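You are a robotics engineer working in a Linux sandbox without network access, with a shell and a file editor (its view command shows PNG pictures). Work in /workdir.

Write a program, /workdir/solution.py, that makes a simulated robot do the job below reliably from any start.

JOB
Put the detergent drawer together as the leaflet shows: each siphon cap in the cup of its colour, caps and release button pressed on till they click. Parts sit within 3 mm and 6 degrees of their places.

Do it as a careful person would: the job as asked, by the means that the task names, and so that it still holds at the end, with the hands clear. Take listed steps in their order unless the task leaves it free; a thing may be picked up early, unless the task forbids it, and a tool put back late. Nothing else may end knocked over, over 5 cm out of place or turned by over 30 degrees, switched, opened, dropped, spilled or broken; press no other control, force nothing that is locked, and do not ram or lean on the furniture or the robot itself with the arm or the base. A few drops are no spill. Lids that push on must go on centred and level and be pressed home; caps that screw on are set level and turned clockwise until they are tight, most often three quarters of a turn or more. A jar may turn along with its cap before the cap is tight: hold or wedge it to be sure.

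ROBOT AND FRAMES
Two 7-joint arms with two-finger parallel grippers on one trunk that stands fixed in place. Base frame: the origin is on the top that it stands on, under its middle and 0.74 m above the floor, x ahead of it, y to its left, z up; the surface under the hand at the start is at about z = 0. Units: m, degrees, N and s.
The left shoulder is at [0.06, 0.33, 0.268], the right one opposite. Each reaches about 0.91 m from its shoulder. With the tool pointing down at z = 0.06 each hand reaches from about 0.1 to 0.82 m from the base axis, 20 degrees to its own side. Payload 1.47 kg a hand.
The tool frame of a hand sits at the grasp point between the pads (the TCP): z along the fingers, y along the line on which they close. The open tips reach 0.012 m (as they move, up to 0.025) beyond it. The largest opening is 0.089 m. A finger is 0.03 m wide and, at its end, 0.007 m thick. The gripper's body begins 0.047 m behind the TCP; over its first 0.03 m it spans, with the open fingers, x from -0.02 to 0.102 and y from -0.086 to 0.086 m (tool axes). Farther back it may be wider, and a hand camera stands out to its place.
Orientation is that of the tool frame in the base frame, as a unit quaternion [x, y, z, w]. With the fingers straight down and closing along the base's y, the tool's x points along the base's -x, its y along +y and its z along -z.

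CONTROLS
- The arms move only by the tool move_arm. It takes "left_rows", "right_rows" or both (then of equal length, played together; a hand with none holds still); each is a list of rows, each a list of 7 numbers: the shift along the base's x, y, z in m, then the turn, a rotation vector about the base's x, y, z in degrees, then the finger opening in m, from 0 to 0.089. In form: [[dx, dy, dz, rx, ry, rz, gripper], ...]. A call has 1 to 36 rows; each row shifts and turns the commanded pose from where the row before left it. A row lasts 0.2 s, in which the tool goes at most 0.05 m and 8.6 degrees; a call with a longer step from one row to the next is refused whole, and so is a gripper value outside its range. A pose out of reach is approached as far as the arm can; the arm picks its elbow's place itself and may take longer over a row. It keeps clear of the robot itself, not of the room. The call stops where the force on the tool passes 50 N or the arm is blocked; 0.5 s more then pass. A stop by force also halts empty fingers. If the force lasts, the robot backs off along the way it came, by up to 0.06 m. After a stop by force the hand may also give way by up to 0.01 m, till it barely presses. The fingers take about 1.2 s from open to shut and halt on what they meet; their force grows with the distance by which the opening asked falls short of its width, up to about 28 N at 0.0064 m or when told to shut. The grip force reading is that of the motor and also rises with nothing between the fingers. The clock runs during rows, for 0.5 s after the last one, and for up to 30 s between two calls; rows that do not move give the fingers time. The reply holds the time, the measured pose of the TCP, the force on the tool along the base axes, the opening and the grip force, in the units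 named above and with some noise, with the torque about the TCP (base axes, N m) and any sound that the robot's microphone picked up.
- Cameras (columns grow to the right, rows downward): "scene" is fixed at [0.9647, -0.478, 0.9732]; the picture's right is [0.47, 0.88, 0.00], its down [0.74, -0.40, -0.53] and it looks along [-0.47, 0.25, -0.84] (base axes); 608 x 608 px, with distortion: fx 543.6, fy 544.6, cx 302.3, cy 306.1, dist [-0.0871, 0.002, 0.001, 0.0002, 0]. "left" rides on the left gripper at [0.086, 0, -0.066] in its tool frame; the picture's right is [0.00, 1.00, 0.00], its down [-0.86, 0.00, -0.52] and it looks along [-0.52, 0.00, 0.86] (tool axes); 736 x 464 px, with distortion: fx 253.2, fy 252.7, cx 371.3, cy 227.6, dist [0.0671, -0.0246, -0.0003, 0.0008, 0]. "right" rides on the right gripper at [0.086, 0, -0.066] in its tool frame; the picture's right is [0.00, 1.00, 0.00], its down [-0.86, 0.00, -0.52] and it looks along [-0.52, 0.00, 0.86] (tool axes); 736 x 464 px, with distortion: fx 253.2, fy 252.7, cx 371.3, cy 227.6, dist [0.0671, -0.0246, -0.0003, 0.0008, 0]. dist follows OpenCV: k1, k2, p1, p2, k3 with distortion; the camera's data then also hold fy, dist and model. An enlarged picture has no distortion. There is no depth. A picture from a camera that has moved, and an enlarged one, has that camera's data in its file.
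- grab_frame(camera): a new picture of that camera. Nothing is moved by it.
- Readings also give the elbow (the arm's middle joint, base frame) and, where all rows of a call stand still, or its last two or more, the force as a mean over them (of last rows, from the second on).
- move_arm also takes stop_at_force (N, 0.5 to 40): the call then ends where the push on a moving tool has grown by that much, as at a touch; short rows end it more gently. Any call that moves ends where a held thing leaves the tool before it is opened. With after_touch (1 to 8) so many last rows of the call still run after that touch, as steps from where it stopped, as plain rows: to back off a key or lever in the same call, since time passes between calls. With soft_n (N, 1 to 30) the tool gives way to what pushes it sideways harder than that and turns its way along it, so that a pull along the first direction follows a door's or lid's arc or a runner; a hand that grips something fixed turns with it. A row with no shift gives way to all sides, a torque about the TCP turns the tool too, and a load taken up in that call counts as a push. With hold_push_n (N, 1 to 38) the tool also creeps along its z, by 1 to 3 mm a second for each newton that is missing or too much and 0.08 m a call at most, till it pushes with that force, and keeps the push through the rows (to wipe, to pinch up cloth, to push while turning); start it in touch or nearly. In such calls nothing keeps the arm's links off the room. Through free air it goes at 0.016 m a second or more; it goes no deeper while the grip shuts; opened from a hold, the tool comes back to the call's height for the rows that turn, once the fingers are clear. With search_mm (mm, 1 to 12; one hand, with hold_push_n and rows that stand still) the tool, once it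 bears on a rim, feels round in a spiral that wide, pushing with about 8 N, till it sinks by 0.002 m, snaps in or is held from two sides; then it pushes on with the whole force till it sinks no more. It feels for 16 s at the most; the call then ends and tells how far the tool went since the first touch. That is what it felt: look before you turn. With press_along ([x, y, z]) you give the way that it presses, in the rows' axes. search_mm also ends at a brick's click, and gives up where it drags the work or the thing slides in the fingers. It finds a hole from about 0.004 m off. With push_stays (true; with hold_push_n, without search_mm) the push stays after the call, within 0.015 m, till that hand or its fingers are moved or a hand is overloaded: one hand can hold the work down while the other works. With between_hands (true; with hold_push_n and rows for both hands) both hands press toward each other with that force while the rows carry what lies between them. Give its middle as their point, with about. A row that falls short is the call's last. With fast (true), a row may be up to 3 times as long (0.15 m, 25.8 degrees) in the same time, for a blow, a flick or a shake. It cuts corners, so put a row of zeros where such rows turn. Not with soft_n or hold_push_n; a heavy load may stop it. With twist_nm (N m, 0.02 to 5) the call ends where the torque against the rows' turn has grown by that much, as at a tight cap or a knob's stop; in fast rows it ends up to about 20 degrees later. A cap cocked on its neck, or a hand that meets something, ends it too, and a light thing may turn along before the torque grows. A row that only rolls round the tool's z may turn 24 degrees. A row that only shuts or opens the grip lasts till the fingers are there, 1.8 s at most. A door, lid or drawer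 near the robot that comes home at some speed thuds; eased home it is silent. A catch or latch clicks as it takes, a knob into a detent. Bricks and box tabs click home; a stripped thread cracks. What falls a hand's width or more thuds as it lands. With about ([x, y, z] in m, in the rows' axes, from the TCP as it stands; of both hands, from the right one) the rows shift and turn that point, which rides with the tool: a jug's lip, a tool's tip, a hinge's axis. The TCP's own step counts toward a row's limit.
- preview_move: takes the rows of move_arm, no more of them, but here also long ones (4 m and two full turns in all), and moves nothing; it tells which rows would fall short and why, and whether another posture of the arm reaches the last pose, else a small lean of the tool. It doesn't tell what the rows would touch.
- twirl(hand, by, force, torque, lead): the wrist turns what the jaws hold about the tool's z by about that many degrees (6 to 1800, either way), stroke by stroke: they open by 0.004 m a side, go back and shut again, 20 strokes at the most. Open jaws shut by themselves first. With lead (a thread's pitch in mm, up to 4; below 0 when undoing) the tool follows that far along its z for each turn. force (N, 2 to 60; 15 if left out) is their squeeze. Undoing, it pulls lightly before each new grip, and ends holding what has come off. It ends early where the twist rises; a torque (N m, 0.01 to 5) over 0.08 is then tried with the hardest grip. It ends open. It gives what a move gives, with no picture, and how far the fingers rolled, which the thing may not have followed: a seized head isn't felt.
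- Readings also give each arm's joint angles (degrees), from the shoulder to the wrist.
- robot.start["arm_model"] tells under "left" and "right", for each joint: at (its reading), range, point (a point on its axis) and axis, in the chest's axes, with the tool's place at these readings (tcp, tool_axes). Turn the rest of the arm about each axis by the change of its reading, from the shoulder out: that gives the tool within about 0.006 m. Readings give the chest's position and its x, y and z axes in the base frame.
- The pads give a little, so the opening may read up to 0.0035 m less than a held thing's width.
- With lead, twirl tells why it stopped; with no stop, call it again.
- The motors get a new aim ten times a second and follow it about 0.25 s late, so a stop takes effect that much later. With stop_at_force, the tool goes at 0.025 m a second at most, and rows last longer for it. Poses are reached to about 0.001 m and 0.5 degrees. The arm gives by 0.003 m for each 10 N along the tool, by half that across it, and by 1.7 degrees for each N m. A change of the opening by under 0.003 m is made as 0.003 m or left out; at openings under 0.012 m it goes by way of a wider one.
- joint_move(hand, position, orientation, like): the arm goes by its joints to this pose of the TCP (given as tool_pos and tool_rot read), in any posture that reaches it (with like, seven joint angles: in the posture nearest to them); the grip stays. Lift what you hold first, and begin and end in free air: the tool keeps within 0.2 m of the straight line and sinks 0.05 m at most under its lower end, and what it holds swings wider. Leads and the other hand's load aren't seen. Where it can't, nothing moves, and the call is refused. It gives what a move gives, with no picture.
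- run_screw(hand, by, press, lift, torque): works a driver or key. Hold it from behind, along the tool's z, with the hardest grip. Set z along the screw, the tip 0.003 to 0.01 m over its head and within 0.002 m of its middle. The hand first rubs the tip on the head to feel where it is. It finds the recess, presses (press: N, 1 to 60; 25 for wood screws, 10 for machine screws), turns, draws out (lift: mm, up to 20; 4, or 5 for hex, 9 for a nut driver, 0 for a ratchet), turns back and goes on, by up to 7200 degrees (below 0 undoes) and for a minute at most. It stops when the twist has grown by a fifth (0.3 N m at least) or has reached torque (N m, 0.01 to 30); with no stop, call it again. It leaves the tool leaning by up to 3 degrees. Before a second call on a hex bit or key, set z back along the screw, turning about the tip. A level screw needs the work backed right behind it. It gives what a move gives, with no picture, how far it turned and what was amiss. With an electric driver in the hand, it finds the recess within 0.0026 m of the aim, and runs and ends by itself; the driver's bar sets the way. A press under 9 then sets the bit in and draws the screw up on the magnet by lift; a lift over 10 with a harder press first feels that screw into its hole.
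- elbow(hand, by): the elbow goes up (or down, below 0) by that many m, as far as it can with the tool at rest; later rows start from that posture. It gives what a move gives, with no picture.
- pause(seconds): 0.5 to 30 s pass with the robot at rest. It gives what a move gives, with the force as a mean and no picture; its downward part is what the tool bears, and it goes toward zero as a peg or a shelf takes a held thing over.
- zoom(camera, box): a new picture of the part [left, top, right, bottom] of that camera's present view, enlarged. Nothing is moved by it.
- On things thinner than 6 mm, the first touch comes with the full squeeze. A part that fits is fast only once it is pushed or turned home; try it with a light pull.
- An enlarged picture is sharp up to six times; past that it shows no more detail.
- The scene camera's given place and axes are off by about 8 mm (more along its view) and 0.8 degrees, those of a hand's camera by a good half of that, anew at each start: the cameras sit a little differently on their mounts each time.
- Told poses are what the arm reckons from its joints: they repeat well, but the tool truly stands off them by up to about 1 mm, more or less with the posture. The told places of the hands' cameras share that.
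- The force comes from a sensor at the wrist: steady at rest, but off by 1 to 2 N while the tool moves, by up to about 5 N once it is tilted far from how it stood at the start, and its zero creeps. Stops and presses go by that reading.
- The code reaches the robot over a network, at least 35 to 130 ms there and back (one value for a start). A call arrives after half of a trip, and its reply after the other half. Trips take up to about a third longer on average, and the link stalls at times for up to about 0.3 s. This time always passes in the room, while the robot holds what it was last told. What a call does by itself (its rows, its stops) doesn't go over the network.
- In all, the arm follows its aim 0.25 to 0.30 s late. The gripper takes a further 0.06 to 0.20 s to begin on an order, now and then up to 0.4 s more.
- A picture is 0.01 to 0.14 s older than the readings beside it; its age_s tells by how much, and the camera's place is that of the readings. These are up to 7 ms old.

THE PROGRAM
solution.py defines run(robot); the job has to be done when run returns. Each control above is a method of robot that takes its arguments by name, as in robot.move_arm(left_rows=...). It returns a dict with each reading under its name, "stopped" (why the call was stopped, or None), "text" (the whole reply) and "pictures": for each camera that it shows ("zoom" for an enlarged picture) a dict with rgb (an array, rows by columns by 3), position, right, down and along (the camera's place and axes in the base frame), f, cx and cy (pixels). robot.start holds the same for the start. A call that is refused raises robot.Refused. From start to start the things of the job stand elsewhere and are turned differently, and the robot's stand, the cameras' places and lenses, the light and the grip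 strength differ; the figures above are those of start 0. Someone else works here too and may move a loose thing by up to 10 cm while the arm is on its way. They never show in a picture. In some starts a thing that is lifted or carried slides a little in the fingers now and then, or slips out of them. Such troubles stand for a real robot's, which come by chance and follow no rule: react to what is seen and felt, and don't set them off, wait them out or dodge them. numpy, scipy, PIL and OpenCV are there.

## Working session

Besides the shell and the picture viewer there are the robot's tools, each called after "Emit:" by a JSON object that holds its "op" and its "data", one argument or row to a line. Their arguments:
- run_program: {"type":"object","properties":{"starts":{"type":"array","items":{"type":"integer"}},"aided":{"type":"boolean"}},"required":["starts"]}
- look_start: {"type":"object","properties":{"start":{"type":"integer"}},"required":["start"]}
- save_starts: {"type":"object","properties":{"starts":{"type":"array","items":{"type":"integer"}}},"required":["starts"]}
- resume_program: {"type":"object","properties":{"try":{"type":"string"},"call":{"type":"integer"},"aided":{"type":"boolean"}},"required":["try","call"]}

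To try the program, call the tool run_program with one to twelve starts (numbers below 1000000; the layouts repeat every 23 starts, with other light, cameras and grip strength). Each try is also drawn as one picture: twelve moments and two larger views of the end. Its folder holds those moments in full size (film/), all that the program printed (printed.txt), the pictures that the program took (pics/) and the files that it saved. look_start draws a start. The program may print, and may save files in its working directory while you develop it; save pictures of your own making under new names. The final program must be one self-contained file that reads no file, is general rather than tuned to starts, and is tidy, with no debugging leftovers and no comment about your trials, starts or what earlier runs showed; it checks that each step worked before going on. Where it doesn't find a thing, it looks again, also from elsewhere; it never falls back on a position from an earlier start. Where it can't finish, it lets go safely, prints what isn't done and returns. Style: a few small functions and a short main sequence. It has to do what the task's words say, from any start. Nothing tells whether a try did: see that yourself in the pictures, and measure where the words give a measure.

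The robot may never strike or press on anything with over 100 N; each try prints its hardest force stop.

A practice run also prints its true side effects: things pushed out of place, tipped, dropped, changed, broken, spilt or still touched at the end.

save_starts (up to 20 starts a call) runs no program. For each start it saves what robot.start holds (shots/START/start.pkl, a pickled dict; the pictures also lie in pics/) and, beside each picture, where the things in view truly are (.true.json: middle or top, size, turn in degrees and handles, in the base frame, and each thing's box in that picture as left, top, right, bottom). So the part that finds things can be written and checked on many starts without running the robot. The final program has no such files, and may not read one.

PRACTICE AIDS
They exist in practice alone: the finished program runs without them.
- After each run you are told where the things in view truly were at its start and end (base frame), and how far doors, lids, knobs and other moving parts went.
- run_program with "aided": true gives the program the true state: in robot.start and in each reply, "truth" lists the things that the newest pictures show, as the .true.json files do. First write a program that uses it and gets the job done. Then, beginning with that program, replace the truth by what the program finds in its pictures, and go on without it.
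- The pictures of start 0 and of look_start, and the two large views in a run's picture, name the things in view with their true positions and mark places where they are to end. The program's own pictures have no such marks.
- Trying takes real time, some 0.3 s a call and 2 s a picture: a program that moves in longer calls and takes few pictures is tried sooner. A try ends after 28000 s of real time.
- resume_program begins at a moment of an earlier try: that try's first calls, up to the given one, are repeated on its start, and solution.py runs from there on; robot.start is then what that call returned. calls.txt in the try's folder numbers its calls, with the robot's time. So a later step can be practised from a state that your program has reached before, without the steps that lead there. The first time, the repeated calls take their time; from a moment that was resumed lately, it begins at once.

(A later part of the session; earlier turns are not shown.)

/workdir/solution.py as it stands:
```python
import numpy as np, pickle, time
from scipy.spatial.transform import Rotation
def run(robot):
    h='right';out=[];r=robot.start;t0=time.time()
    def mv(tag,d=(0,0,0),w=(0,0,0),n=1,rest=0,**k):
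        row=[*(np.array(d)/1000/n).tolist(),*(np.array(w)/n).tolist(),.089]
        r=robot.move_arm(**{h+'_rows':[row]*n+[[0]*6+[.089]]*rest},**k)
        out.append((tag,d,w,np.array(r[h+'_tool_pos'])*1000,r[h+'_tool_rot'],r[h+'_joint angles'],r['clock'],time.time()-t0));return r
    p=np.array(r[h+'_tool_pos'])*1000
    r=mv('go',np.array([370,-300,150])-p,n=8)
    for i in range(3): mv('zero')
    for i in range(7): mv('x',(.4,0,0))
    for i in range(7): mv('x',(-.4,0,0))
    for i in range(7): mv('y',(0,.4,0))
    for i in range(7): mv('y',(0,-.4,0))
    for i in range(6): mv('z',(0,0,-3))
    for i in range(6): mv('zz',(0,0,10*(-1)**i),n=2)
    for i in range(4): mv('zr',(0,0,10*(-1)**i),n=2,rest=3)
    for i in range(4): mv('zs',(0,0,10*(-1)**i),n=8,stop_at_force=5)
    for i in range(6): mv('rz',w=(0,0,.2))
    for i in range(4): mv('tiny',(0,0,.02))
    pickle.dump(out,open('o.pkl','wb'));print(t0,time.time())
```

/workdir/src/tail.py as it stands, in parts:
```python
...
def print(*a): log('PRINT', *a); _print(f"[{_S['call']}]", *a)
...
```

```bash
cd /workdir; cat > tmp/n1.py <<'EOF'
import pickle,numpy as np,glob,sys
from scipy.spatial.transform import Rotation as R
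np.set_printoptions(precision=2,suppress=True,linewidth=200,floatmode='fixed',sign=' ')
O=[pickle.load(open(f,'rb')) for f in sorted(glob.glob('runs/01[45]_*/o.pkl'))]
for rows in zip(*O):
    s=''
    for o,row in zip(O,rows):
        k=[i for i,x in enumerate(o) if x is row][0]
        c=np.array([370,-300,150])+sum((np.array(x[1]) for x in o[1:k+1]),np.zeros(3));w=sum((np.array(x[2]) for x in o[1:k+1]),np.zeros(3))
        e=np.degrees((R.from_quat(row[4])*R.from_quat([0,1,0,0]).inv()).as_rotvec())-w
        s+=f' | {(row[3]-c).round(1)} {e.round(1)}'.replace('0 ',' ').replace('0]',']')
    print(row[0].ljust(4),s)
print([(o[-1][6],o[-1][7]) for o in O])
EOF
python3 tmp/n1.py
```

```text
go    | [-0.2 -0.6  0.1] [-0.1  0.0 -0.1] | [-0.8  0.4 -0.4] [-0.1  0.0  0.0]
zero  | [-0.4 -0.7  0.2] [ 0.0  0.0 -0.1] | [-0.7  0.0  0.0] [ 0.0 -0.1  0.0]
zero  | [-0.3 -0.7  0.2] [ 0.0  0.0 -0.1] | [-0.7  0.0  0.1] [ 0.0 -0.1  0.0]
zero  | [-0.3 -0.7  0.2] [ 0.0  0.0 -0.1] | [-0.7  0.0  0.1] [ 0.0 -0.1  0.0]
x     | [-0.7 -0.7  0.2] [ 0.0  0.0 -0.1] | [-1.1  0.0  0.1] [ 0.0 -0.1  0.0]
x     | [-0.2 -1.1  0.1] [ 0.0  0.0  0.0] | [-0.4  0.3 -0.1] [ 0.0  0.0  0.0]
x     | [-0.6 -1.1  0.2] [ 0.0  0.0 -0.1] | [-0.9  0.3  0.0] [ 0.0 -0.1  0.0]
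x     | [-0.5 -0.1  0.1] [ 0.0  0.0 -0.1] | [-0.5  0.3  0.0] [ 0.0  0.0  0.0]
x     | [ 0.0 -0.5  0.0] [ 0.0  0.0 -0.1] | [-0.9  0.3  0.0] [ 0.0 -0.1  0.0]
x     | [-0.4 -0.6  0.0] [ 0.0  0.0 -0.1] | [-1.3  0.3  0.0] [ 0.0 -0.1  0.0]
x     | [-0.8 -0.5  0.0] [ 0.0  0.0 -0.1] | [-0.5  0.4 -0.1] [ 0.0  0.0  0.0]
x     | [-0.4 -0.5  0.0] [ 0.0  0.0 -0.1] | [-0.1  0.4 -0.1] [ 0.0 -0.1  0.0]
x     | [ 0.0 -0.5  0.0] [ 0.0  0.0 -0.1] | [-0.8  0.1 -0.2] [ 0.0 -0.1  0.0]
x     | [ 0.4 -0.5  0.0] [ 0.0  0.0 -0.1] | [-0.4  0.1 -0.2] [ 0.0 -0.1  0.0]
x     | [-0.3 -0.3  0.1] [ 0.0  0.0 -0.1] | [-0.8  0.2 -0.1] [ 0.0 -0.1  0.0]
x     | [ 0.0 -1.1  0.0] [ 0.0  0.0 -0.1] | [-0.4  0.2 -0.2] [ 0.0 -0.1  0.0]
x     | [-0.7 -0.6  0.0] [ 0.0  0.0 -0.1] | [ 0.0  0.2 -0.2] [ 0.0 -0.1  0.0]
x     | [-0.4 -0.6  0.0] [ 0.0  0.0 -0.1] | [-0.8  0.3 -0.1] [ 0.0 -0.1  0.0]
y     | [-0.4 -1.0  0.0] [ 0.0  0.0 -0.1] | [-0.7 -0.1 -0.1] [ 0.0 -0.1  0.0]
y     | [ 0.3 -0.5  0.0] [ 0.0  0.0 -0.1] | [-0.7  0.4 -0.3] [ 0.0  0.0  0.0]
y     | [ 0.3 -1.0  0.0] [ 0.0  0.0 -0.1] | [-0.7 -0.1 -0.2] [ 0.0 -0.1  0.0]
y     | [-0.7 -0.9 -0.3] [ 0.0  0.0 -0.1] | [-0.7 -0.5 -0.2] [ 0.0 -0.1  0.0]
y     | [ 0.0 -0.3  0.0] [ 0.0  0.0 -0.1] | [-0.6  0.3 -0.1] [ 0.0 -0.1  0.0]
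y     | [ 0.0 -0.7  0.0] [ 0.0  0.0 -0.1] | [-0.6 -0.2 -0.2] [ 0.0 -0.1  0.0]
y     | [ 0.0 -1.1  0.0] [ 0.0  0.0 -0.1] | [-0.6  0.5 -0.3] [ 0.0  0.0  0.0]
y     | [ 0.0 -0.7  0.0] [ 0.0  0.0 -0.1] | [-0.5 -0.1 -0.1] [ 0.0 -0.1  0.0]
y     | [ 0.0 -0.3  0.0] [ 0.0  0.0 -0.1] | [-0.5  0.4 -0.2] [ 0.0 -0.1  0.0]
y     | [ 0.0  0.1  0.0] [ 0.0  0.0 -0.1] | [-0.5  0.8 -0.1] [ 0.0 -0.1  0.0]
y     | [-0.7 -0.6 -0.2] [ 0.0  0.0 -0.1] | [-0.6  0.0 -0.1] [ 0.0 -0.1  0.0]
y     | [-0.6 -0.1 -0.2] [ 0.0  0.0 -0.1] | [-0.6  0.5 -0.1] [ 0.0 -0.1  0.0]
y     | [-0.2 -1.1 -0.5] [ 0.0  0.0 -0.1] | [-0.6 -0.2 -0.1] [ 0.0 -0.1  0.0]
y     | [-0.2 -0.7 -0.4] [ 0.0  0.0 -0.1] | [-0.6  0.3 -0.1] [ 0.0 -0.1  0.0]
z     | [-0.2 -0.6  0.2] [ 0.0  0.1 -0.1] | [-0.4  0.4 -0.8] [ 0.0  0.0  0.0]
z     | [ 0.0 -0.7 -0.3] [ 0.0  0.1 -0.1] | [-0.7  0.4 -0.3] [ 0.0  0.0  0.0]
z     | [ 0.0 -0.6  0.5] [ 0.0  0.0 -0.1] | [-0.2  0.2 -0.4] [ 0.0 -0.1  0.0]
z     | [-0.7 -0.1 -0.1] [ 0.0  0.1 -0.1] | [-0.6  0.1 -0.5] [ 0.0  0.0  0.0]
z     | [-0.1 -0.2 -0.3] [ 0.0  0.0 -0.1] | [-0.3  0.0 -0.4] [ 0.0  0.0  0.0]
z     | [-0.2 -0.4  0.6] [ 0.0  0.0 -0.1] | [ 0.0  0.1  0.0] [ 0.0  0.0  0.0]
zz    | [-0.3 -0.9  0.1] [ 0.0  0.0 -0.1] | [-0.4  0.2 -0.4] [ 0.0 -0.1  0.0]
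zz    | [-0.2 -0.2  0.6] [ 0.0  0.0  0.0] | [-0.3  0.2 -0.3] [ 0.0  0.0  0.0]
zz    | [-0.1 -1.0  0.5] [ 0.0  0.0 -0.1] | [-1.1  0.1 -0.1] [ 0.0 -0.1  0.0]
zz    | [-0.3 -0.5  0.7] [ 0.0  0.1 -0.1] | [-0.6  0.3 -0.3] [ 0.0  0.0  0.0]
zz    | [-0.7 -0.7  0.2] [ 0.0  0.0 -0.1] | [-0.4  0.3  0.0] [ 0.0 -0.1  0.0]
zz    | [-0.4 -0.4  0.6] [ 0.0  0.1 -0.1] | [-0.7  0.1 -0.8] [ 0.0  0.0  0.0]
zr    | [-0.7 -0.8  0.0] [ 0.0  0.0 -0.1] | [-0.9  0.3 -0.3] [ 0.0 -0.1  0.0]
zr    | [-0.3 -0.7  0.0] [ 0.0  0.0 -0.1] | [-0.7  0.3 -0.3] [ 0.0  0.0  0.0]
zr    | [-0.9 -0.7  0.1] [ 0.0  0.0 -0.1] | [-0.7  0.1  0.2] [ 0.0 -0.1  0.0]
zr    | [-0.3 -0.6  0.0] [ 0.0  0.0 -0.1] | [-0.8 -0.1 -0.3] [ 0.0 -0.1  0.0]
zs    | [-0.1 -0.5 -0.4] [ 0.0  0.0 -0.1] | [-0.7 -0.1 -0.4] [ 0.0 -0.1  0.0]
zs    | [-0.2 -0.9  0.4] [ 0.0  0.1 -0.1] | [-0.5 -0.1  0.1] [ 0.0  0.0  0.0]
zs    | [-0.8 -0.5 -0.7] [ 0.0  0.0  0.0] | [-0.7  0.2 -0.5] [ 0.0  0.0  0.0]
zs    | [-0.5  0.0 -0.4] [ 0.0  0.1  0.0] | [-0.5  0.0  0.0] [ 0.0  0.0  0.0]
rz    | [-0.5 -0.1 -0.2] [ 0.0  0.0 -0.3] | [-0.4  0.0  0.2] [ 0.0 -0.1 -0.2]
rz    | [-0.4 -0.1 -0.2] [ 0.0  0.0  0.1] | [-0.4  0.0  0.2] [ 0.0 -0.1  0.2]
rz    | [-0.5 -0.1 -0.3] [ 0.0  0.0 -0.3] | [-0.4  0.0  0.2] [ 0.0 -0.1 -0.0]
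rz    | [-0.5 -0.1 -0.3] [ 0.0  0.0 -0.5] | [-0.4  0.0  0.2] [ 0.0 -0.1 -0.2]
rz    | [-0.5 -0.1 -0.3] [ 0.0  0.0 -0.1] | [-0.4  0.0  0.1] [ 0.0 -0.1  0.0]
rz    | [-0.5 -0.1 -0.3] [ 0.0  0.0 -0.3] | [-0.4  0.0  0.1] [ 0.0 -0.1 -0.2]
tiny  | [-0.5 -0.1 -0.3] [ 0.0  0.0 -0.3] | [-0.4  0.0  0.1] [ 0.0 -0.1 -0.2]
tiny  | [-0.5 -0.1 -0.3] [ 0.0  0.0 -0.3] | [-0.4  0.0  0.1] [ 0.0 -0.1 -0.2]
tiny  | [-0.4 -0.1 -0.4] [ 0.0  0.0 -0.3] | [-0.4  0.0  0.0] [ 0.0 -0.1 -0.2]
tiny  | [-0.5 -0.1 -0.4] [ 0.0  0.0 -0.3] | [-0.4  0.0  0.0] [ 0.0 -0.1 -0.2]
[(64.2, 146.58647894859314), (65.2, 125.56808400154114)]
```

```bash
cd /workdir && ls && wc -l src/* && cat build.sh && cat src/a_base.py
```

```text
__pycache__
build.sh
dev.py
pics
runs
shots
sol.py
solution.py
src
start0
tmp
  285 src/a_base.py
  258 src/b_robot.py
  274 src/c_vision.py
  266 src/d_scene.py
  168 src/e_plan.py
  190 src/f_job.py
   86 src/tail.py
 1527 total
#!/bin/sh
cd /workdir; cat src/[a-z]_*.py > sol.py; cat sol.py src/tail.py > solution.py
"""Puts the detergent drawer together as its leaflet shows. Lengths are in mm, angles in degrees.

Each part is found by fitting a model of its edges to the hand camera's pictures. A grasp is planned that suits
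both where the part lies and where it belongs, with a set-down between if need be. The part is lined up in the
hand against the drawer, lowered by feel, and checked by sight.
"""
import itertools
import time
from collections import namedtuple

import cv2
import numpy as np
from scipy.optimize import least_squares
from scipy.spatial import ConvexHull
from scipy.spatial.transform import Rotation

# ---------------------------------------------------------------- geometry

X, Y, Z = np.eye(3)
CORNERS = np.array(list(itertools.product((-1, 1), repeat=3)))
inv = np.linalg.inv
chance = np.random.default_rng(0)


class Setback(Exception):
    """A step did not work."""


def norm(v):
    return np.sqrt((v * v).sum(-1))


def unit(v):
    return v / np.maximum(norm(v), 1e-9)[..., None]


def pose(place=(0, 0, 0), turn=(0, 0, 0)):
    """4 x 4 matrices from places and rotation vectors."""
    place, turn = np.broadcast_arrays(np.asarray(place, float), np.asarray(turn, float))
    T = np.zeros(place.shape[:-1] + (4, 4))
    T[..., :3, :3] = Rotation.from_rotvec(np.radians(turn).reshape(-1, 3)).as_matrix().reshape(place.shape + (3,))
    T[..., :3, 3], T[..., 3, 3] = place, 1
    return T


def spins(step, axis=Z):
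    return pose(turn=np.arange(0, 360, step)[:, None] * axis)


def raised(T, height):
    return pose(np.multiply.outer(height, Z)) @ T


def carry(T, points):
    return points @ T[..., :3, :3].swapaxes(-1, -2) + T[..., None, :3, 3]


def difference(A, B):
    """The shift and the turn, in the base's axes, that take pose A to pose B."""
    R = B[..., :3, :3] @ A[..., :3, :3].swapaxes(-1, -2)
    turn = np.degrees(Rotation.from_matrix(R.reshape(-1, 3, 3)).as_rotvec()).reshape(R.shape[:-1])
    return B[..., :3, 3] - A[..., :3, 3], turn


def moved(T, shift, turn, about):
    """Pose T turned about a point and shifted, in the base's axes."""
    return pose(about + shift, turn) @ pose(-about) @ T


def as_boxes(rows):
    """Rows of (x0, x1, y0, y1, z0, z1) as rows of (middle, half size)."""
    ends = np.array([row[:6] for row in rows], float).reshape(-1, 3, 2)
    return np.stack([ends.mean(2), np.ptp(ends, axis=2) / 2], 1)


def corners(boxes):
    return (boxes[:, :1] + boxes[:, 1:] * CORNERS).reshape(-1, 3)


def bounds(points):
    return as_boxes([np.c_[points.min(0), points.max(0)].ravel()])


def box_gap(boxes, T, others):
    """How far the boxes, placed by each pose T, stay from the other boxes at least."""
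    own = T[:, :3, :3].swapaxes(1, 2)
    crossed = unit(np.cross(own[:, :, None], np.eye(3)).reshape(-1, 9, 3) + 1e-6)
    axes = np.concatenate([own, np.broadcast_to(np.eye(3), own.shape), crossed], 1).swapaxes(1, 2)
    apart = abs((carry(T, boxes[:, 0]) @ axes)[:, :, None] - (others[:, 0] @ axes)[:, None])
    return (apart - (boxes[:, 1] @ abs(own @ axes))[:, :, None] - (others[:, 1] @ abs(axes))[:, None]).max(3).min((1, 2))


def ball_gap(points, radii, boxes):
    """How far each set of balls stays from the boxes."""
    return np.min([(norm(np.maximum(abs(points - middle) - half, 0)) - radii).min(-1) for middle, half in boxes], 0)


def hidden(points, eye, boxes):
    """Which points have one of the boxes between them and the eye."""
    slope = 1 / (eye - points + 1e-9)[:, None]
    middle, half = (boxes[:, 0] - points[:, None]) * slope, (boxes[:, 1] - .45) * abs(slope)
    enter, leave = (middle - half).max(2), (middle + half).min(2)
    return (enter < leave) & (leave > 0) & (enter < 1)


# ---------------------------------------------------------------- the things

def box_edges(boxes, bevels):
    """Points along the boxes' edges, as rows of (point, stretch of edge, normal, normal, radius, box number)."""
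    for number, ((middle, half), bevel) in enumerate(zip(boxes, bevels)):
        for axis, i, j in itertools.product(range(3), (-1, 1), (-1, 1)):
            along, u, v = np.roll(np.eye(3), -axis, 0)
            count = int(np.clip(half[axis] / 2, 1, 25))
            for t in (np.arange(count) + .5) / count * 2 - 1:
                point = middle + (half - bevel) * (t * along + i * u + j * v)
                beside = point + (bevel + .4 * np.array([[1, -1], [-1, 1], [1, 1]])) @ [i * u, j * v]
                if not (abs(beside[:, None] - boxes[:, 0]) < boxes[:, 1]).all(2).any():
                    yield [*point, *along * 2 * half / count, *i * u, *j * v, bevel, number]


def round_edges(x, y, outline):
    """The same for the rims and flanks of a turned shape, whose outline is a list of (radius, z)."""
    steps = unit(np.diff(outline, axis=0))
    for (radius, z), before, after in zip(outline[1:], steps, steps[1:]):
        if before[0] * after[1] > before[1] * after[0]:
            for out in spins(15)[:, :3, 0]:
                yield [*[x, y, z] + radius * out, *np.cross(Z, out) * radius / 3, *before[1] * out - before[0] * Z,
                       *after[1] * out - after[0] * Z, 0, -1]
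    for (radius, low), (upper, high) in zip(outline, outline[1:]):
        if radius == upper:
            for z, i, j in itertools.product(np.arange(low + 1.5, high, 3), (-1, 1), (-1, 1)):
                yield [x, y, z, *3 * Z, *i * X, *j * Y, radius, -2]


class Thing:
    """A shape of bevelled boxes and turned pieces. T is its pose when last seen; its riders move with it."""

    def __init__(self, name, colour, boxes=(), rounds=(), symmetry=360):
        self.name, self.colour = name, colour
        self.T, self.known, self.riders = None, False, []
        self.twins = spins(symmetry)
        shafts = [(x, y, r, low, top) for x, y, outline in rounds
                  for (r, low), (upper, _), (_, top) in zip(outline, outline[1:], outline[2:]) if r == upper and top > low]
        self.boxes, self.cores = (as_boxes([*boxes, *[(x - k * r, x + k * r, y - k * r, y + k * r, low, top)
                                                      for x, y, r, low, top in shafts]]) for k in (1, .7))
        self.solids = [corners(box[None]) for box in self.boxes[:len(boxes)]]
        self.solids += [np.vstack([r * spins(30)[:, :3, 0] + [x, y, z] for z in (low, high)]) for x, y, r, low, high in shafts]
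        self.edges = np.array([*box_edges(self.boxes[:len(boxes)], [box[6] for box in boxes]),
                               *[row for shape in rounds for row in round_edges(*shape)]])
        self.outer = bounds(corners(self.boxes))
        self.middle, self.radius = self.outer[0, 0], norm(self.outer[0, 1])
        self.rests = self.stable_rests()

    def stable_rests(self):
        """The different poses in which the thing can stay on a table, upright first."""
        weight = np.average(self.boxes[:, 0], 0, self.boxes[:, 1].prod(1))
        planes = ConvexHull(corners(self.boxes)).equations
        rests = []
        for *down, offset in sorted(planes.tolist(), key=lambda plane: (round(plane[2], 3), plane[0])):
            rest = pose(-offset * Z, np.degrees(Rotation.align_vectors([-Z], [down])[0].as_rotvec()))
            height = carry(rest, weight)[0, 2]
            foot = weight + height * (np.array(down) + .13 * spins(45)[:, :3, 0] @ rest[:3, :3])
            known = any((self.twins[:, :3, :3] @ down @ -other[2, :3]).max() > .999 for other in rests)
            if (foot @ planes[:, :3].T + planes[:, 3]).max() < .01 and not known:
                rests.append(rest)
        return rests

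    def centre(self, T=None):
        return carry(self.T if T is None else T, self.middle)[..., 0, :]

    def seen_at(self, T):
        for rider in self.riders:
            rider.T = self.twin(T, self.T) @ inv(self.T) @ rider.T
        self.T, self.known = self.twin(T, self.T) if self.riders else T, True

    def twin(self, T, near):
        """Of the poses that are the same as T by symmetry, the one most like near."""
        options = T @ self.twins
        return options[(options[:, :3, :3] * near[:3, :3]).sum((1, 2)).argmax()]

    def apart(self, A, B):
        """How far the thing's corners lie apart in two poses."""
        return norm(carry(A - self.twin(B, A), corners(self.outer))).max()

    def edges_seen(self, eye):
        """The edge points that show from the eye (own frame), their tangents and normals, and which are outline."""
        points, tangents, first, second = self.edges[:, :12].reshape(-1, 4, 3).swapaxes(0, 1)
        radius, number = self.edges[:, 12:].T
        rays = unit(points - eye)
        facing = (first * rays).sum(1), (second * rays).sum(1)
        outline = facing[0] * facing[1] < 0
        across = unit(np.cross(tangents, rays))
        across *= np.sign((across * (first + second)).sum(1))[:, None]
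        normals = np.where(outline[:, None], across, unit(first + second))
        points = points + radius[:, None] * normals
        shown = outline | (np.maximum(*facing) < -.1) & (number > -2) & (radius < 2)
        shown &= ~(hidden(points + .2 * normals, eye, self.cores) & (number[:, None] != np.arange(len(self.cores)))).any(1)
        return points[shown], tangents[shown], normals[shown], outline[shown]


class Part(Thing):
    """A thing to be fitted.

    seat is its place in the frame of its host, entry how high over the seat it first meets the host, and drop how
    high over the seat it may be let go. Each handle is a closing axis and a box by which it can be held.
    """

    def __init__(self, name, colour, host, seat, entry, drop, handles, clicks=False, **shape):
        super().__init__(name, colour, **shape)
        self.host, self.seat, self.entry, self.drop, self.handles, self.clicks = host, seat, entry, drop, handles, clicks
        self.stands = list(self.rests)

    def home(self):
        return self.host.T @ self.seat


def tray(x, y, height, floor):
    return [(-x, 3 - x, -y, y, 0, height, .5), (x - 3, x, -y, y, 0, height, .5), (3 - x, x - 3, -y, 3 - y, 0, height, .5),
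            (3 - x, x - 3, y - 3, y, 0, height, .5), (3 - x, x - 3, 3 - y, y - 3, 0, floor, .5)]


def post(radius, low, high):
    return [(radius, low), (radius, high - 1), (radius - 1, high)]


def make_drawer():
    boxes = tray(100, 60, 46, 4) + [(x - 1.5, x + 1.5, 9, 57, 4, 16, .5) for x in (54, -6, -90)]
    for s in (-1, 1):
        boxes += [(91 * end, 97 * end, 2.4 * s, 5.4 * s, 4, 46, .5) for end in (-1, 1)]
        boxes += [(40 + 2.4 * s, 40 + 5.4 * s, -57, -51, 4, 46, .5), (40 + 2.4 * s, 40 + 5.4 * s, -51, -8, 4, 14, .5),
                  (-104, -100, 36 * s - 3, 36 * s + 3, 0, 42, .5), (-107, -104, 36 * s - 7, 36 * s + 7, 0, 42, .5)]
    drawer = Thing('drawer', 'white', boxes, [(76, 31, post(9, 4, 30) + post(4, 30, 43) + [(0, 43)])])
    del drawer.rests[1:]
    return drawer


def make_block():
    rails = [(-60, 60, y + 2.4 * s, y + 9 * s, 8, 20, .5) for y in (-22, 22) for s in (-1, 1)]
    return Thing('block', 'table', [(-75, 75, -36, 36, 0, 8, .5), *rails], symmetry=180)


def make_plate(name, colour, drawer, seat, x, height, tab, top):
    boxes = [(-x, x, -2, 2, 0, height, .5), (-tab, tab, -2, 2, height, top, .5)]
    part = Part(name, colour, drawer, seat, 42, 12, [(0, boxes[1])], boxes=boxes, symmetry=180)
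    part.rests.insert(0, pose(8 * Z))
    return part


def make_cup(name, colour, drawer, seat, x, stem):
    walls = [(0, (s * x, s * (x - 3), -16, 16, 16, 32)) for s in (-1, 1)]
    return Part(name, colour, drawer, seat, 42, 9, walls, boxes=tray(x, 26.5, 32, 3), rounds=[(stem, 0, post(4, 3, 26) + [(0, 26)])])


def make_cap(name, colour, host, seat, radius, length, entry):
    outline = [(4.3, 3), (4.3, .9), (5.2, 0), (radius, 0), (radius, length - 1.5), (radius - 1.5, length), (0, length)]
    handles = [(1, (-4, 4, -radius, radius, length - 20, length - 1.5))]
    return Part(name, colour, host, seat, entry, 9, handles, clicks=True, rounds=[(0, 0, outline)], symmetry=1)


def make_cover(drawer):
    boxes = [(-70, 70, -26.5, 26.5, 0, 4, 0), (1, 7, -18, 18, 4, 18, 1.3)]
    holes = [(x, 0, [(r + 1, 4), (r, 4), (r, 3)]) for x, r in ((-54, 8.7), (-22, 14.8), (28, 11.8), (55, 8.7))]
    return Part('cover', 'white', drawer, pose([-18, 29.5, 36]), 15, 6, [(0, boxes[1])], boxes=boxes, rounds=holes)


def make_front(drawer):
    boxes = [(-12, 0, -70, 70, 0, 58, 2.5), (-19, -12, -40, 40, 42, 50, 1)]
    for y in (-36, 36):
        boxes += [(0, 7, y + 3.6 * s, y + 10.4 * s, 0, 42, 0) for s in (-1, 1)] + [(0, 7, y - 10.4, y + 10.4, 42, 45, 0)]
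    handles = [(0, (-19, 0, -16, 16, 42, 50))] + [(0, (-12, 0, y - 16, y + 16, 40, 56)) for y in (-52, 0, 52)]
    return Part('front', 'white', drawer, pose([-107.4, 0, 0]), 42, 8, handles, boxes=boxes)


def make_parts(drawer):
    """The parts in the leaflet's order."""
    blue = make_cup('blue cup', 'blue', drawer, pose([-48, 29.5, 4]), 40, -24)
    green = make_cup('green cup', 'green', drawer, pose([24, 29.5, 4]), 28, 13)
    return [make_plate('divider', 'white', drawer, pose([0, 0, 4]), 96.5, 42, 16, 56),
            make_plate('flap', 'orange', drawer, pose([40, -29.5, 4], 90 * Z), 27, 38, 12, 54),
            blue, green,
            make_cap('blue cap', 'blue', blue, pose([-24, 0, 3]), 8, 44, 23),
            make_cap('green cap', 'green', green, pose([13, 0, 3]), 8, 44, 23),
            make_cover(drawer),
            make_cap('button', 'red', drawer, pose([76, 31, 30]), 9, 26, 13),
            make_front(drawer)]
```

```bash
cd /workdir && cat src/b_robot.py
```

```text
# ---------------------------------------------------------------- the robot's shape

JOINT_OFFSETS = np.array([[0, 0, 0], [0, 0, 0], [0, 0, 293], [52.5, 0, 0], [-77.5, 0, 342.5], [0, 0, 0], [-76, 0, 97]])
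JOINT_LOW = np.array([-172, -113, -172, 0, -172, -92, -172])
JOINT_HIGH = np.array([172, 115, 172, 178, 172, 175, 172])
SEEDS = [[swing, -10, -swing, 60, 0, 70, 0] for swing in (0, -35, 35, -70, 70)] + \
        [[s * swing, -30, -s * swing, 140, s * 150, -65, 0] for swing in (35, 60) for s in (-1, 1)]
FLANGE = pose(150 * Z, 180 * Z)
CAMERA = pose([86.3, 0, -65.9], -31.13 * Y) @ pose(turn=90 * Z)
DOWN = pose(turn=180 * Y)
HEADROOM = 90
# The right arm stretched upward, from its shoulder: link, radius and the points along the link's middle.
LINKS = [(0, 63, [(0, 0, -300)]), (0, 47, [(0, 0, -268), (0, 0, -120)]), (1, 47, [(0, 0, -100), (0, -15, 0)]),
         (2, 45, [(0, 20, 0), (0, 70, 0), (0, 70, 105), (0, 0, 110), (0, 0, 190)]), (3, 45, [(0, 0, 190), (52, 15, 293)]),
         (4, 43, [(52, 0, 293), (52, -60, 293), (-15, -45, 370), (-25, 0, 390), (-25, 0, 480)]),
         (5, 38, [(-25, 0, 480), (-25, -65, 570), (-25, -65, 635)]),
         (6, 40, [(-25, -40, 635), (-25, 0, 635), (-101, 0, 635), (-101, 0, 720)]), (6, 38, [(-55, 0, 660)])]
MAST = [(50, [(0, 0, 0), (0, 0, 40)]), (30, [(-85, 0, 80), (60, 0, 85)]), (26, [(0, 0, 90), (-230, 0, 900)])]
HAND = as_boxes([(-20, 30, -52, 52, -155, -47), (-38, 38, -38, 38, -190, -135), (-57, -20, -20, 20, -120, -82),
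                 (30, 92, -15, 15, -112, -66), (92, 109, -15, 15, -100, -82)])


def beads(radius, path):
    """Balls along a path, as rows of (x, y, z, radius)."""
    path = np.array(path, float)
    points = [np.linspace(a, b, int(norm(b - a) // 45) + 1, endpoint=False) for a, b in zip(path, path[1:])]
    return [[*point, radius] for point in np.vstack([*points, path[-1]])]


MAST_BALLS = np.array([ball for radius, path in MAST for ball in beads(radius, path)])


def fingertip(opening):
    """How far the fingers reach beyond the tool's point."""
    return np.sqrt(55 ** 2 - (opening / 2 - 8.5) ** 2) - 29.7


def hand_boxes(least, most):
    """The room that the hand takes up, in the tool's frame, while it opens from least to most."""
    near, far = least / 2, most / 2
    tip = fingertip(np.clip(17, least, most))
    finger = [(16, near + .6, far + 7, tip - 42, tip), (8, near + 1, far + 14, tip - 42, tip - 8),
              (13, near + 1, far + 24, tip - 60, tip - 34), (13, near + 10, far + 38, tip - 75, tip - 48),
              (13, near + 20, far + 50, tip - 85, tip - 58)]
    return np.vstack([as_boxes([(-x, x, s * a, s * b, low, high) for x, a, b, low, high in finger for s in (-1, 1)]), HAND])


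class Skeleton:
    """The kinematics of one arm; all methods take many postures at once."""

    def __init__(self, side):
        mirror = -1 if side == 'left' else 1
        self.base = np.array([60, -330 * mirror, 0])
        self.signs = np.array([mirror, 1, mirror, 1, mirror, 1, mirror])
        rows = np.array([[link, *ball] for link, radius, path in LINKS for ball in beads(radius, path)])
        self.link, self.radii = rows[:, 0].astype(int), rows[:, 4]
        self.middles = (rows[:, 1:4] - np.cumsum([0 * Z, *JOINT_OFFSETS], 0)[self.link]) * [1, mirror, 1]

    def frames(self, q):
        """The frames of the shoulder, the seven links and the tool."""
        q = np.radians(np.atleast_2d(q)) * self.signs
        cos, sin = np.cos(q)[..., None], np.sin(q)[..., None]
        F = np.empty((len(q), 9, 4, 4))
        F[:, 0] = np.eye(4)
        F[:, 0, :3, 3] = self.base + 268 * Z
        for k in range(7):
            A, B = F[:, k], F[:, k + 1]
            i, j = (2, 0) if k % 2 else (0, 1)
            B[:] = A
            B[:, :3, 3] += A[:, :3, :3] @ JOINT_OFFSETS[k]
            B[..., i], B[..., j] = A[..., i] * cos[:, k] + A[..., j] * sin[:, k], A[..., j] * cos[:, k] - A[..., i] * sin[:, k]
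        F[:, 8] = F[:, 7] @ FLANGE
        return F

    def balls(self, F):
        return carry(F[:, self.link], self.middles[:, None])[:, :, 0]

    def solve(self, T, q, rounds):
        """Postures near q for the tool poses T, and whether they get there within the joints' ranges."""
        for _ in range(rounds):
            F = self.frames(q)
            axes = np.stack([F[:, k + 1, :3, 2 - k % 2] for k in range(7)], 1) * self.signs[:, None]
            J = np.concatenate([np.cross(axes, F[:, 8:, :3, 3] - F[:, 1:8, :3, 3]), 300 * axes], 2)
            shift, turn = difference(F[:, 8], T)
            error = np.c_[shift, 300 * np.radians(turn)]
            step = np.degrees(J @ np.linalg.solve(J.swapaxes(1, 2) @ J + 100 * np.eye(6), error[..., None]))[..., 0]
            q = q + step / np.maximum(1, abs(step).max(1, keepdims=True) / 30)
            q[:, :6] = np.clip(q[:, :6], JOINT_LOW[:6], JOINT_HIGH[:6])
        return q, norm(error) < 3

    def postures(self, T, now):
        """Several postures, with the elbow swung and the wrist turned over, for each tool pose."""
        out = T[:, :3, 3] - self.base
        bearing = np.degrees(np.arctan2(out[:, 1], out[:, 0])) * self.signs[0]
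        q = np.array([now, *SEEDS]) + np.zeros((len(T), 1, 1))
        q[:, 1:, 0] += bearing[:, None]
        q, T = q.reshape(-1, 7), np.repeat(T, q.shape[1], 0)
        R = self.frames(q)[:, 8, :3, :3].swapaxes(1, 2) @ T[:, :3, :3]
        q[:, 6] += np.degrees(np.arctan2(R[:, 1, 0] - R[:, 0, 1], R[:, 0, 0] + R[:, 1, 1])) * self.signs[6]
        q, reached = self.solve(T, q, 14)
        q[:, 6] = (q[:, 6] + 180) % 360 - 180
        return q, reached


class Arm(Skeleton):
    """One arm of the robot. T is its tool's pose; load is the part in its fingers, and grip that part's pose there."""

    def __init__(self, robot, side):
        super().__init__(side)
        self.robot, self.side = robot, side
        self.bias, self.mount, self.cast = np.zeros(3), np.eye(4), np.zeros(2)
        self.opening, self.load, self.grip = 89, None, None
        self.other, self.room = None, []
        lens = robot.start['pictures'][side]
        self.lens = lens['f'], np.array([lens['cx'], lens['cy']]), np.array(lens['rgb'].shape[1::-1])
        self.read(robot.start)

    def read(self, reply):
        self.told = 1000 * np.array(reply[f'{self.side}_tool_pos'])
        self.T = pose(self.told + self.bias, np.degrees(Rotation.from_quat(reply[f'{self.side}_tool_rot']).as_rotvec()))
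        self.q = np.array(reply[f'{self.side}_joint angles'])
        self.width = 1000 * reply[f'{self.side}_gripper_width']
        self.stopped, self.text = reply.get('stopped'), reply.get('text', '')
        if self.load:
            self.load.T = self.T @ self.grip

    def rows(self, shift, turn, count):
        return {f'{self.side}_rows': [[*map(float, shift / count / 1000), *map(float, turn / count), float(self.opening) / 1000]] * count}

    def move(self, target, speed=150, **options):
        """Moves the tool straight to a pose, at a speed in mm a second. Tells whether it went without a stop."""
        shift, turn = difference(self.T, target)
        count = int(max(norm(shift) / speed * 5, norm(turn) / 7)) + 1
        calls = (count + 35) // 36
        for _ in range(calls):
            self.read(self.robot.move_arm(**self.rows(shift / calls, turn / calls, -(-count // calls)), **options))
            if self.stopped:
                break
        return not self.stopped

    def open_to(self, opening):
        self.opening = min(89, opening)
        self.move(self.T)

    def boxes(self):
        """The room that the hand and its load take up."""
        hand = hand_boxes(self.width, self.width)
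        return np.vstack([hand, bounds(carry(self.grip, corners(self.load.outer)))]) if self.load else hand

    def solids(self, margin):
        """The arm as convex solids, to be left out of pictures."""
        ball = 1.2 * unit(np.vstack([CORNERS, np.eye(3), -np.eye(3)]))
        hand = hand_boxes(self.width, self.width) + [0 * Z, [margin] * 3]
        return [middle + (radius + 6) * ball for *middle, radius in [*self.own_balls(), *MAST_BALLS]] + \
               [carry(self.T, corners(box[None])) for box in hand]

    def own_balls(self):
        return np.c_[self.balls(self.frames(self.q))[0], self.radii]

    def fixed_balls(self):
        """The mast and the other arm."""
        hand = np.c_[carry(self.other.T, np.array([[0, 0, -30], [40, 0, -100]])), [95, 80]]
        return np.vstack([MAST_BALLS, self.other.own_balls(), hand])

    def clearance(self, q, boxes):
        """By how much the arm and the hand's boxes keep more than their safe distance from all but the loose things."""
        F, fixed = self.frames(q), self.fixed_balls()
        tool, balls, radii, link = F[:, 8], self.balls(F), self.radii, self.link
        moving = balls[:, link > 1], radii[link > 1]

        def between(these, their_radii, those, those_radii):
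            squares = (these ** 2).sum(-1)[..., None] + (those ** 2).sum(-1)[..., None, :] - 2 * these @ those.swapaxes(-1, -2)
            return (np.sqrt(abs(squares)) - their_radii[:, None] - those_radii).min((1, 2))

        near_hand = np.concatenate([balls[:, link < 4], np.broadcast_to(fixed[:, :3], (len(F), len(fixed), 3))], 1)
        gaps = [between(*moving, fixed[:, :3], fixed[:, 3]) - 15,
                between(balls[:, link > 4], radii[link > 4], balls[:, link < 3], radii[link < 3]) - 8,
                ball_gap(carry(inv(tool), near_hand), np.r_[radii[link < 4], fixed[:, 3]], boxes) - 5,
                (moving[0][..., 2] - moving[1]).min(1) - 70]
        for T, solid in self.room:
            gaps += [ball_gap(carry(inv(T), moving[0]), moving[1], solid) - 20, box_gap(boxes, inv(T) @ tool, solid) - 6]
        self.gaps = np.array(gaps)  # DEV
        return np.min(gaps, 0)

    def reach(self, T, boxes, rise=0):
        """For each tool pose the best posture, rise above it, from which the tool can come straight down; and its cost."""
        rise = rise + np.zeros(len(T))
        tops, reached = self.postures(raised(T, rise), self.q)
        each = len(tops) // len(T)
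        cost = np.where(reached, abs(tops - self.q).max(1) / 250 + (abs(tops[:, 2]) / 120) ** 2, np.inf)
        q = tops.copy()
        for share in (1, .66, .33, 0) if rise.any() else (1,):
            live = np.flatnonzero(np.isfinite(cost))
            if len(live):
                q[live], reached = self.solve(raised(T, rise * share)[live // each], q[live], 1 if share == 1 else 3)
                slack = np.minimum(q[live] - JOINT_LOW, JOINT_HIGH - q[live]).min(1)
                slack = np.minimum(slack, abs(q[live, 5]) - 10)
                gap = self.clearance(q[live], boxes)
                strain = .4 * np.exp(-slack / 8) + .4 * np.exp(-abs(gap) / 8) + (abs(q - tops)[live].max(1) / 70) ** 2
                cost[live] += np.where(reached & (slack > 2) & (gap > 0), strain, np.inf)
        best = cost.reshape(-1, each).argmin(1) + each * np.arange(len(T))
        return tops[best], cost[best]

    def passable(self, starts, ends, steps):
        """Which straight ways through the joints keep clear of everything."""
        boxes = self.boxes()
        shares = np.linspace(0, 1, steps + 2)[1:-1, None, None]
        q = (starts + shares * (ends - starts)).reshape(-1, 7)
        lowest = carry(self.frames(q)[:, 8], corners(boxes))[..., 2].min(1)
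        least = min(0, self.clearance(self.q, boxes)[0]) - 3
        return ((self.clearance(q, boxes) > least) & (lowest > HEADROOM - 12)).reshape(steps, -1).all(0)

    def route(self, goal):
        """Postures that lead to the goal round all obstacles."""
        if self.passable(self.q, goal[None], 40)[0]:
            return [goal]
        for spread in (12, 20, 30, 30, 45, 45, 60, 60):
            ways = np.repeat([[self.q, goal]], 60, 0) + chance.normal(size=(60, 1, 7)) * spread
            ways[:30] = ways[:30].mean(1, keepdims=True)
            ways = np.clip(ways, JOINT_LOW + 5, JOINT_HIGH - 5)
            ways = np.concatenate([np.tile(self.q, (60, 1, 1)), ways, np.tile(goal, (60, 1, 1))], 1)
            for steps, leg in itertools.product((3, 25), range(3)):
                ways = ways[self.passable(ways[:, leg], ways[:, leg + 1], steps)] if len(ways) else ways
            if len(ways):
                return list(ways[abs(np.diff(ways, axis=1)).max(2).sum(1).argmin(), 1:])
        raise Setback('no way there')

    def swing(self, goal):
        """Goes straight through the joints to a posture, in stretches that keep near the tool's straight line."""
        if abs(goal - self.q).max() < 1.5:
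            return
        tools = self.frames(np.linspace(self.q, goal, 9))[:, 8]
        places = tools[:, :3, 3]
        if norm(places - np.linspace(places[0], places[-1], 9)).max() > 130 or places[:, 2].min() < places[[0, -1], 2].min() - 30:
            self.swing((self.q + goal) / 2)
            return self.swing(goal)
        try:
            self.read(self.robot.joint_move(hand=self.side, position=((places[-1] - self.bias) / 1000).tolist(), like=goal.tolist(),
                                            orientation=Rotation.from_matrix(tools[-1, :3, :3]).as_quat().tolist()))
        except self.robot.Refused as refusal:
            raise Setback(refusal) from None
        if self.stopped:
            raise Setback(self.stopped)

    def rise(self):
        """Lifts the hand and its load straight up over all loose things."""
        lowest = carry(self.T, corners(self.boxes()))[:, 2].min()
        if lowest < HEADROOM - 4 and not self.move(raised(self.T, HEADROOM - lowest), 100):
            raise Setback(self.stopped)

    def travel(self, goal):
        """Goes to a posture."""
        self.rise()
        for q in self.route(goal):
            self.swing(q)
        time.sleep(.3)
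```

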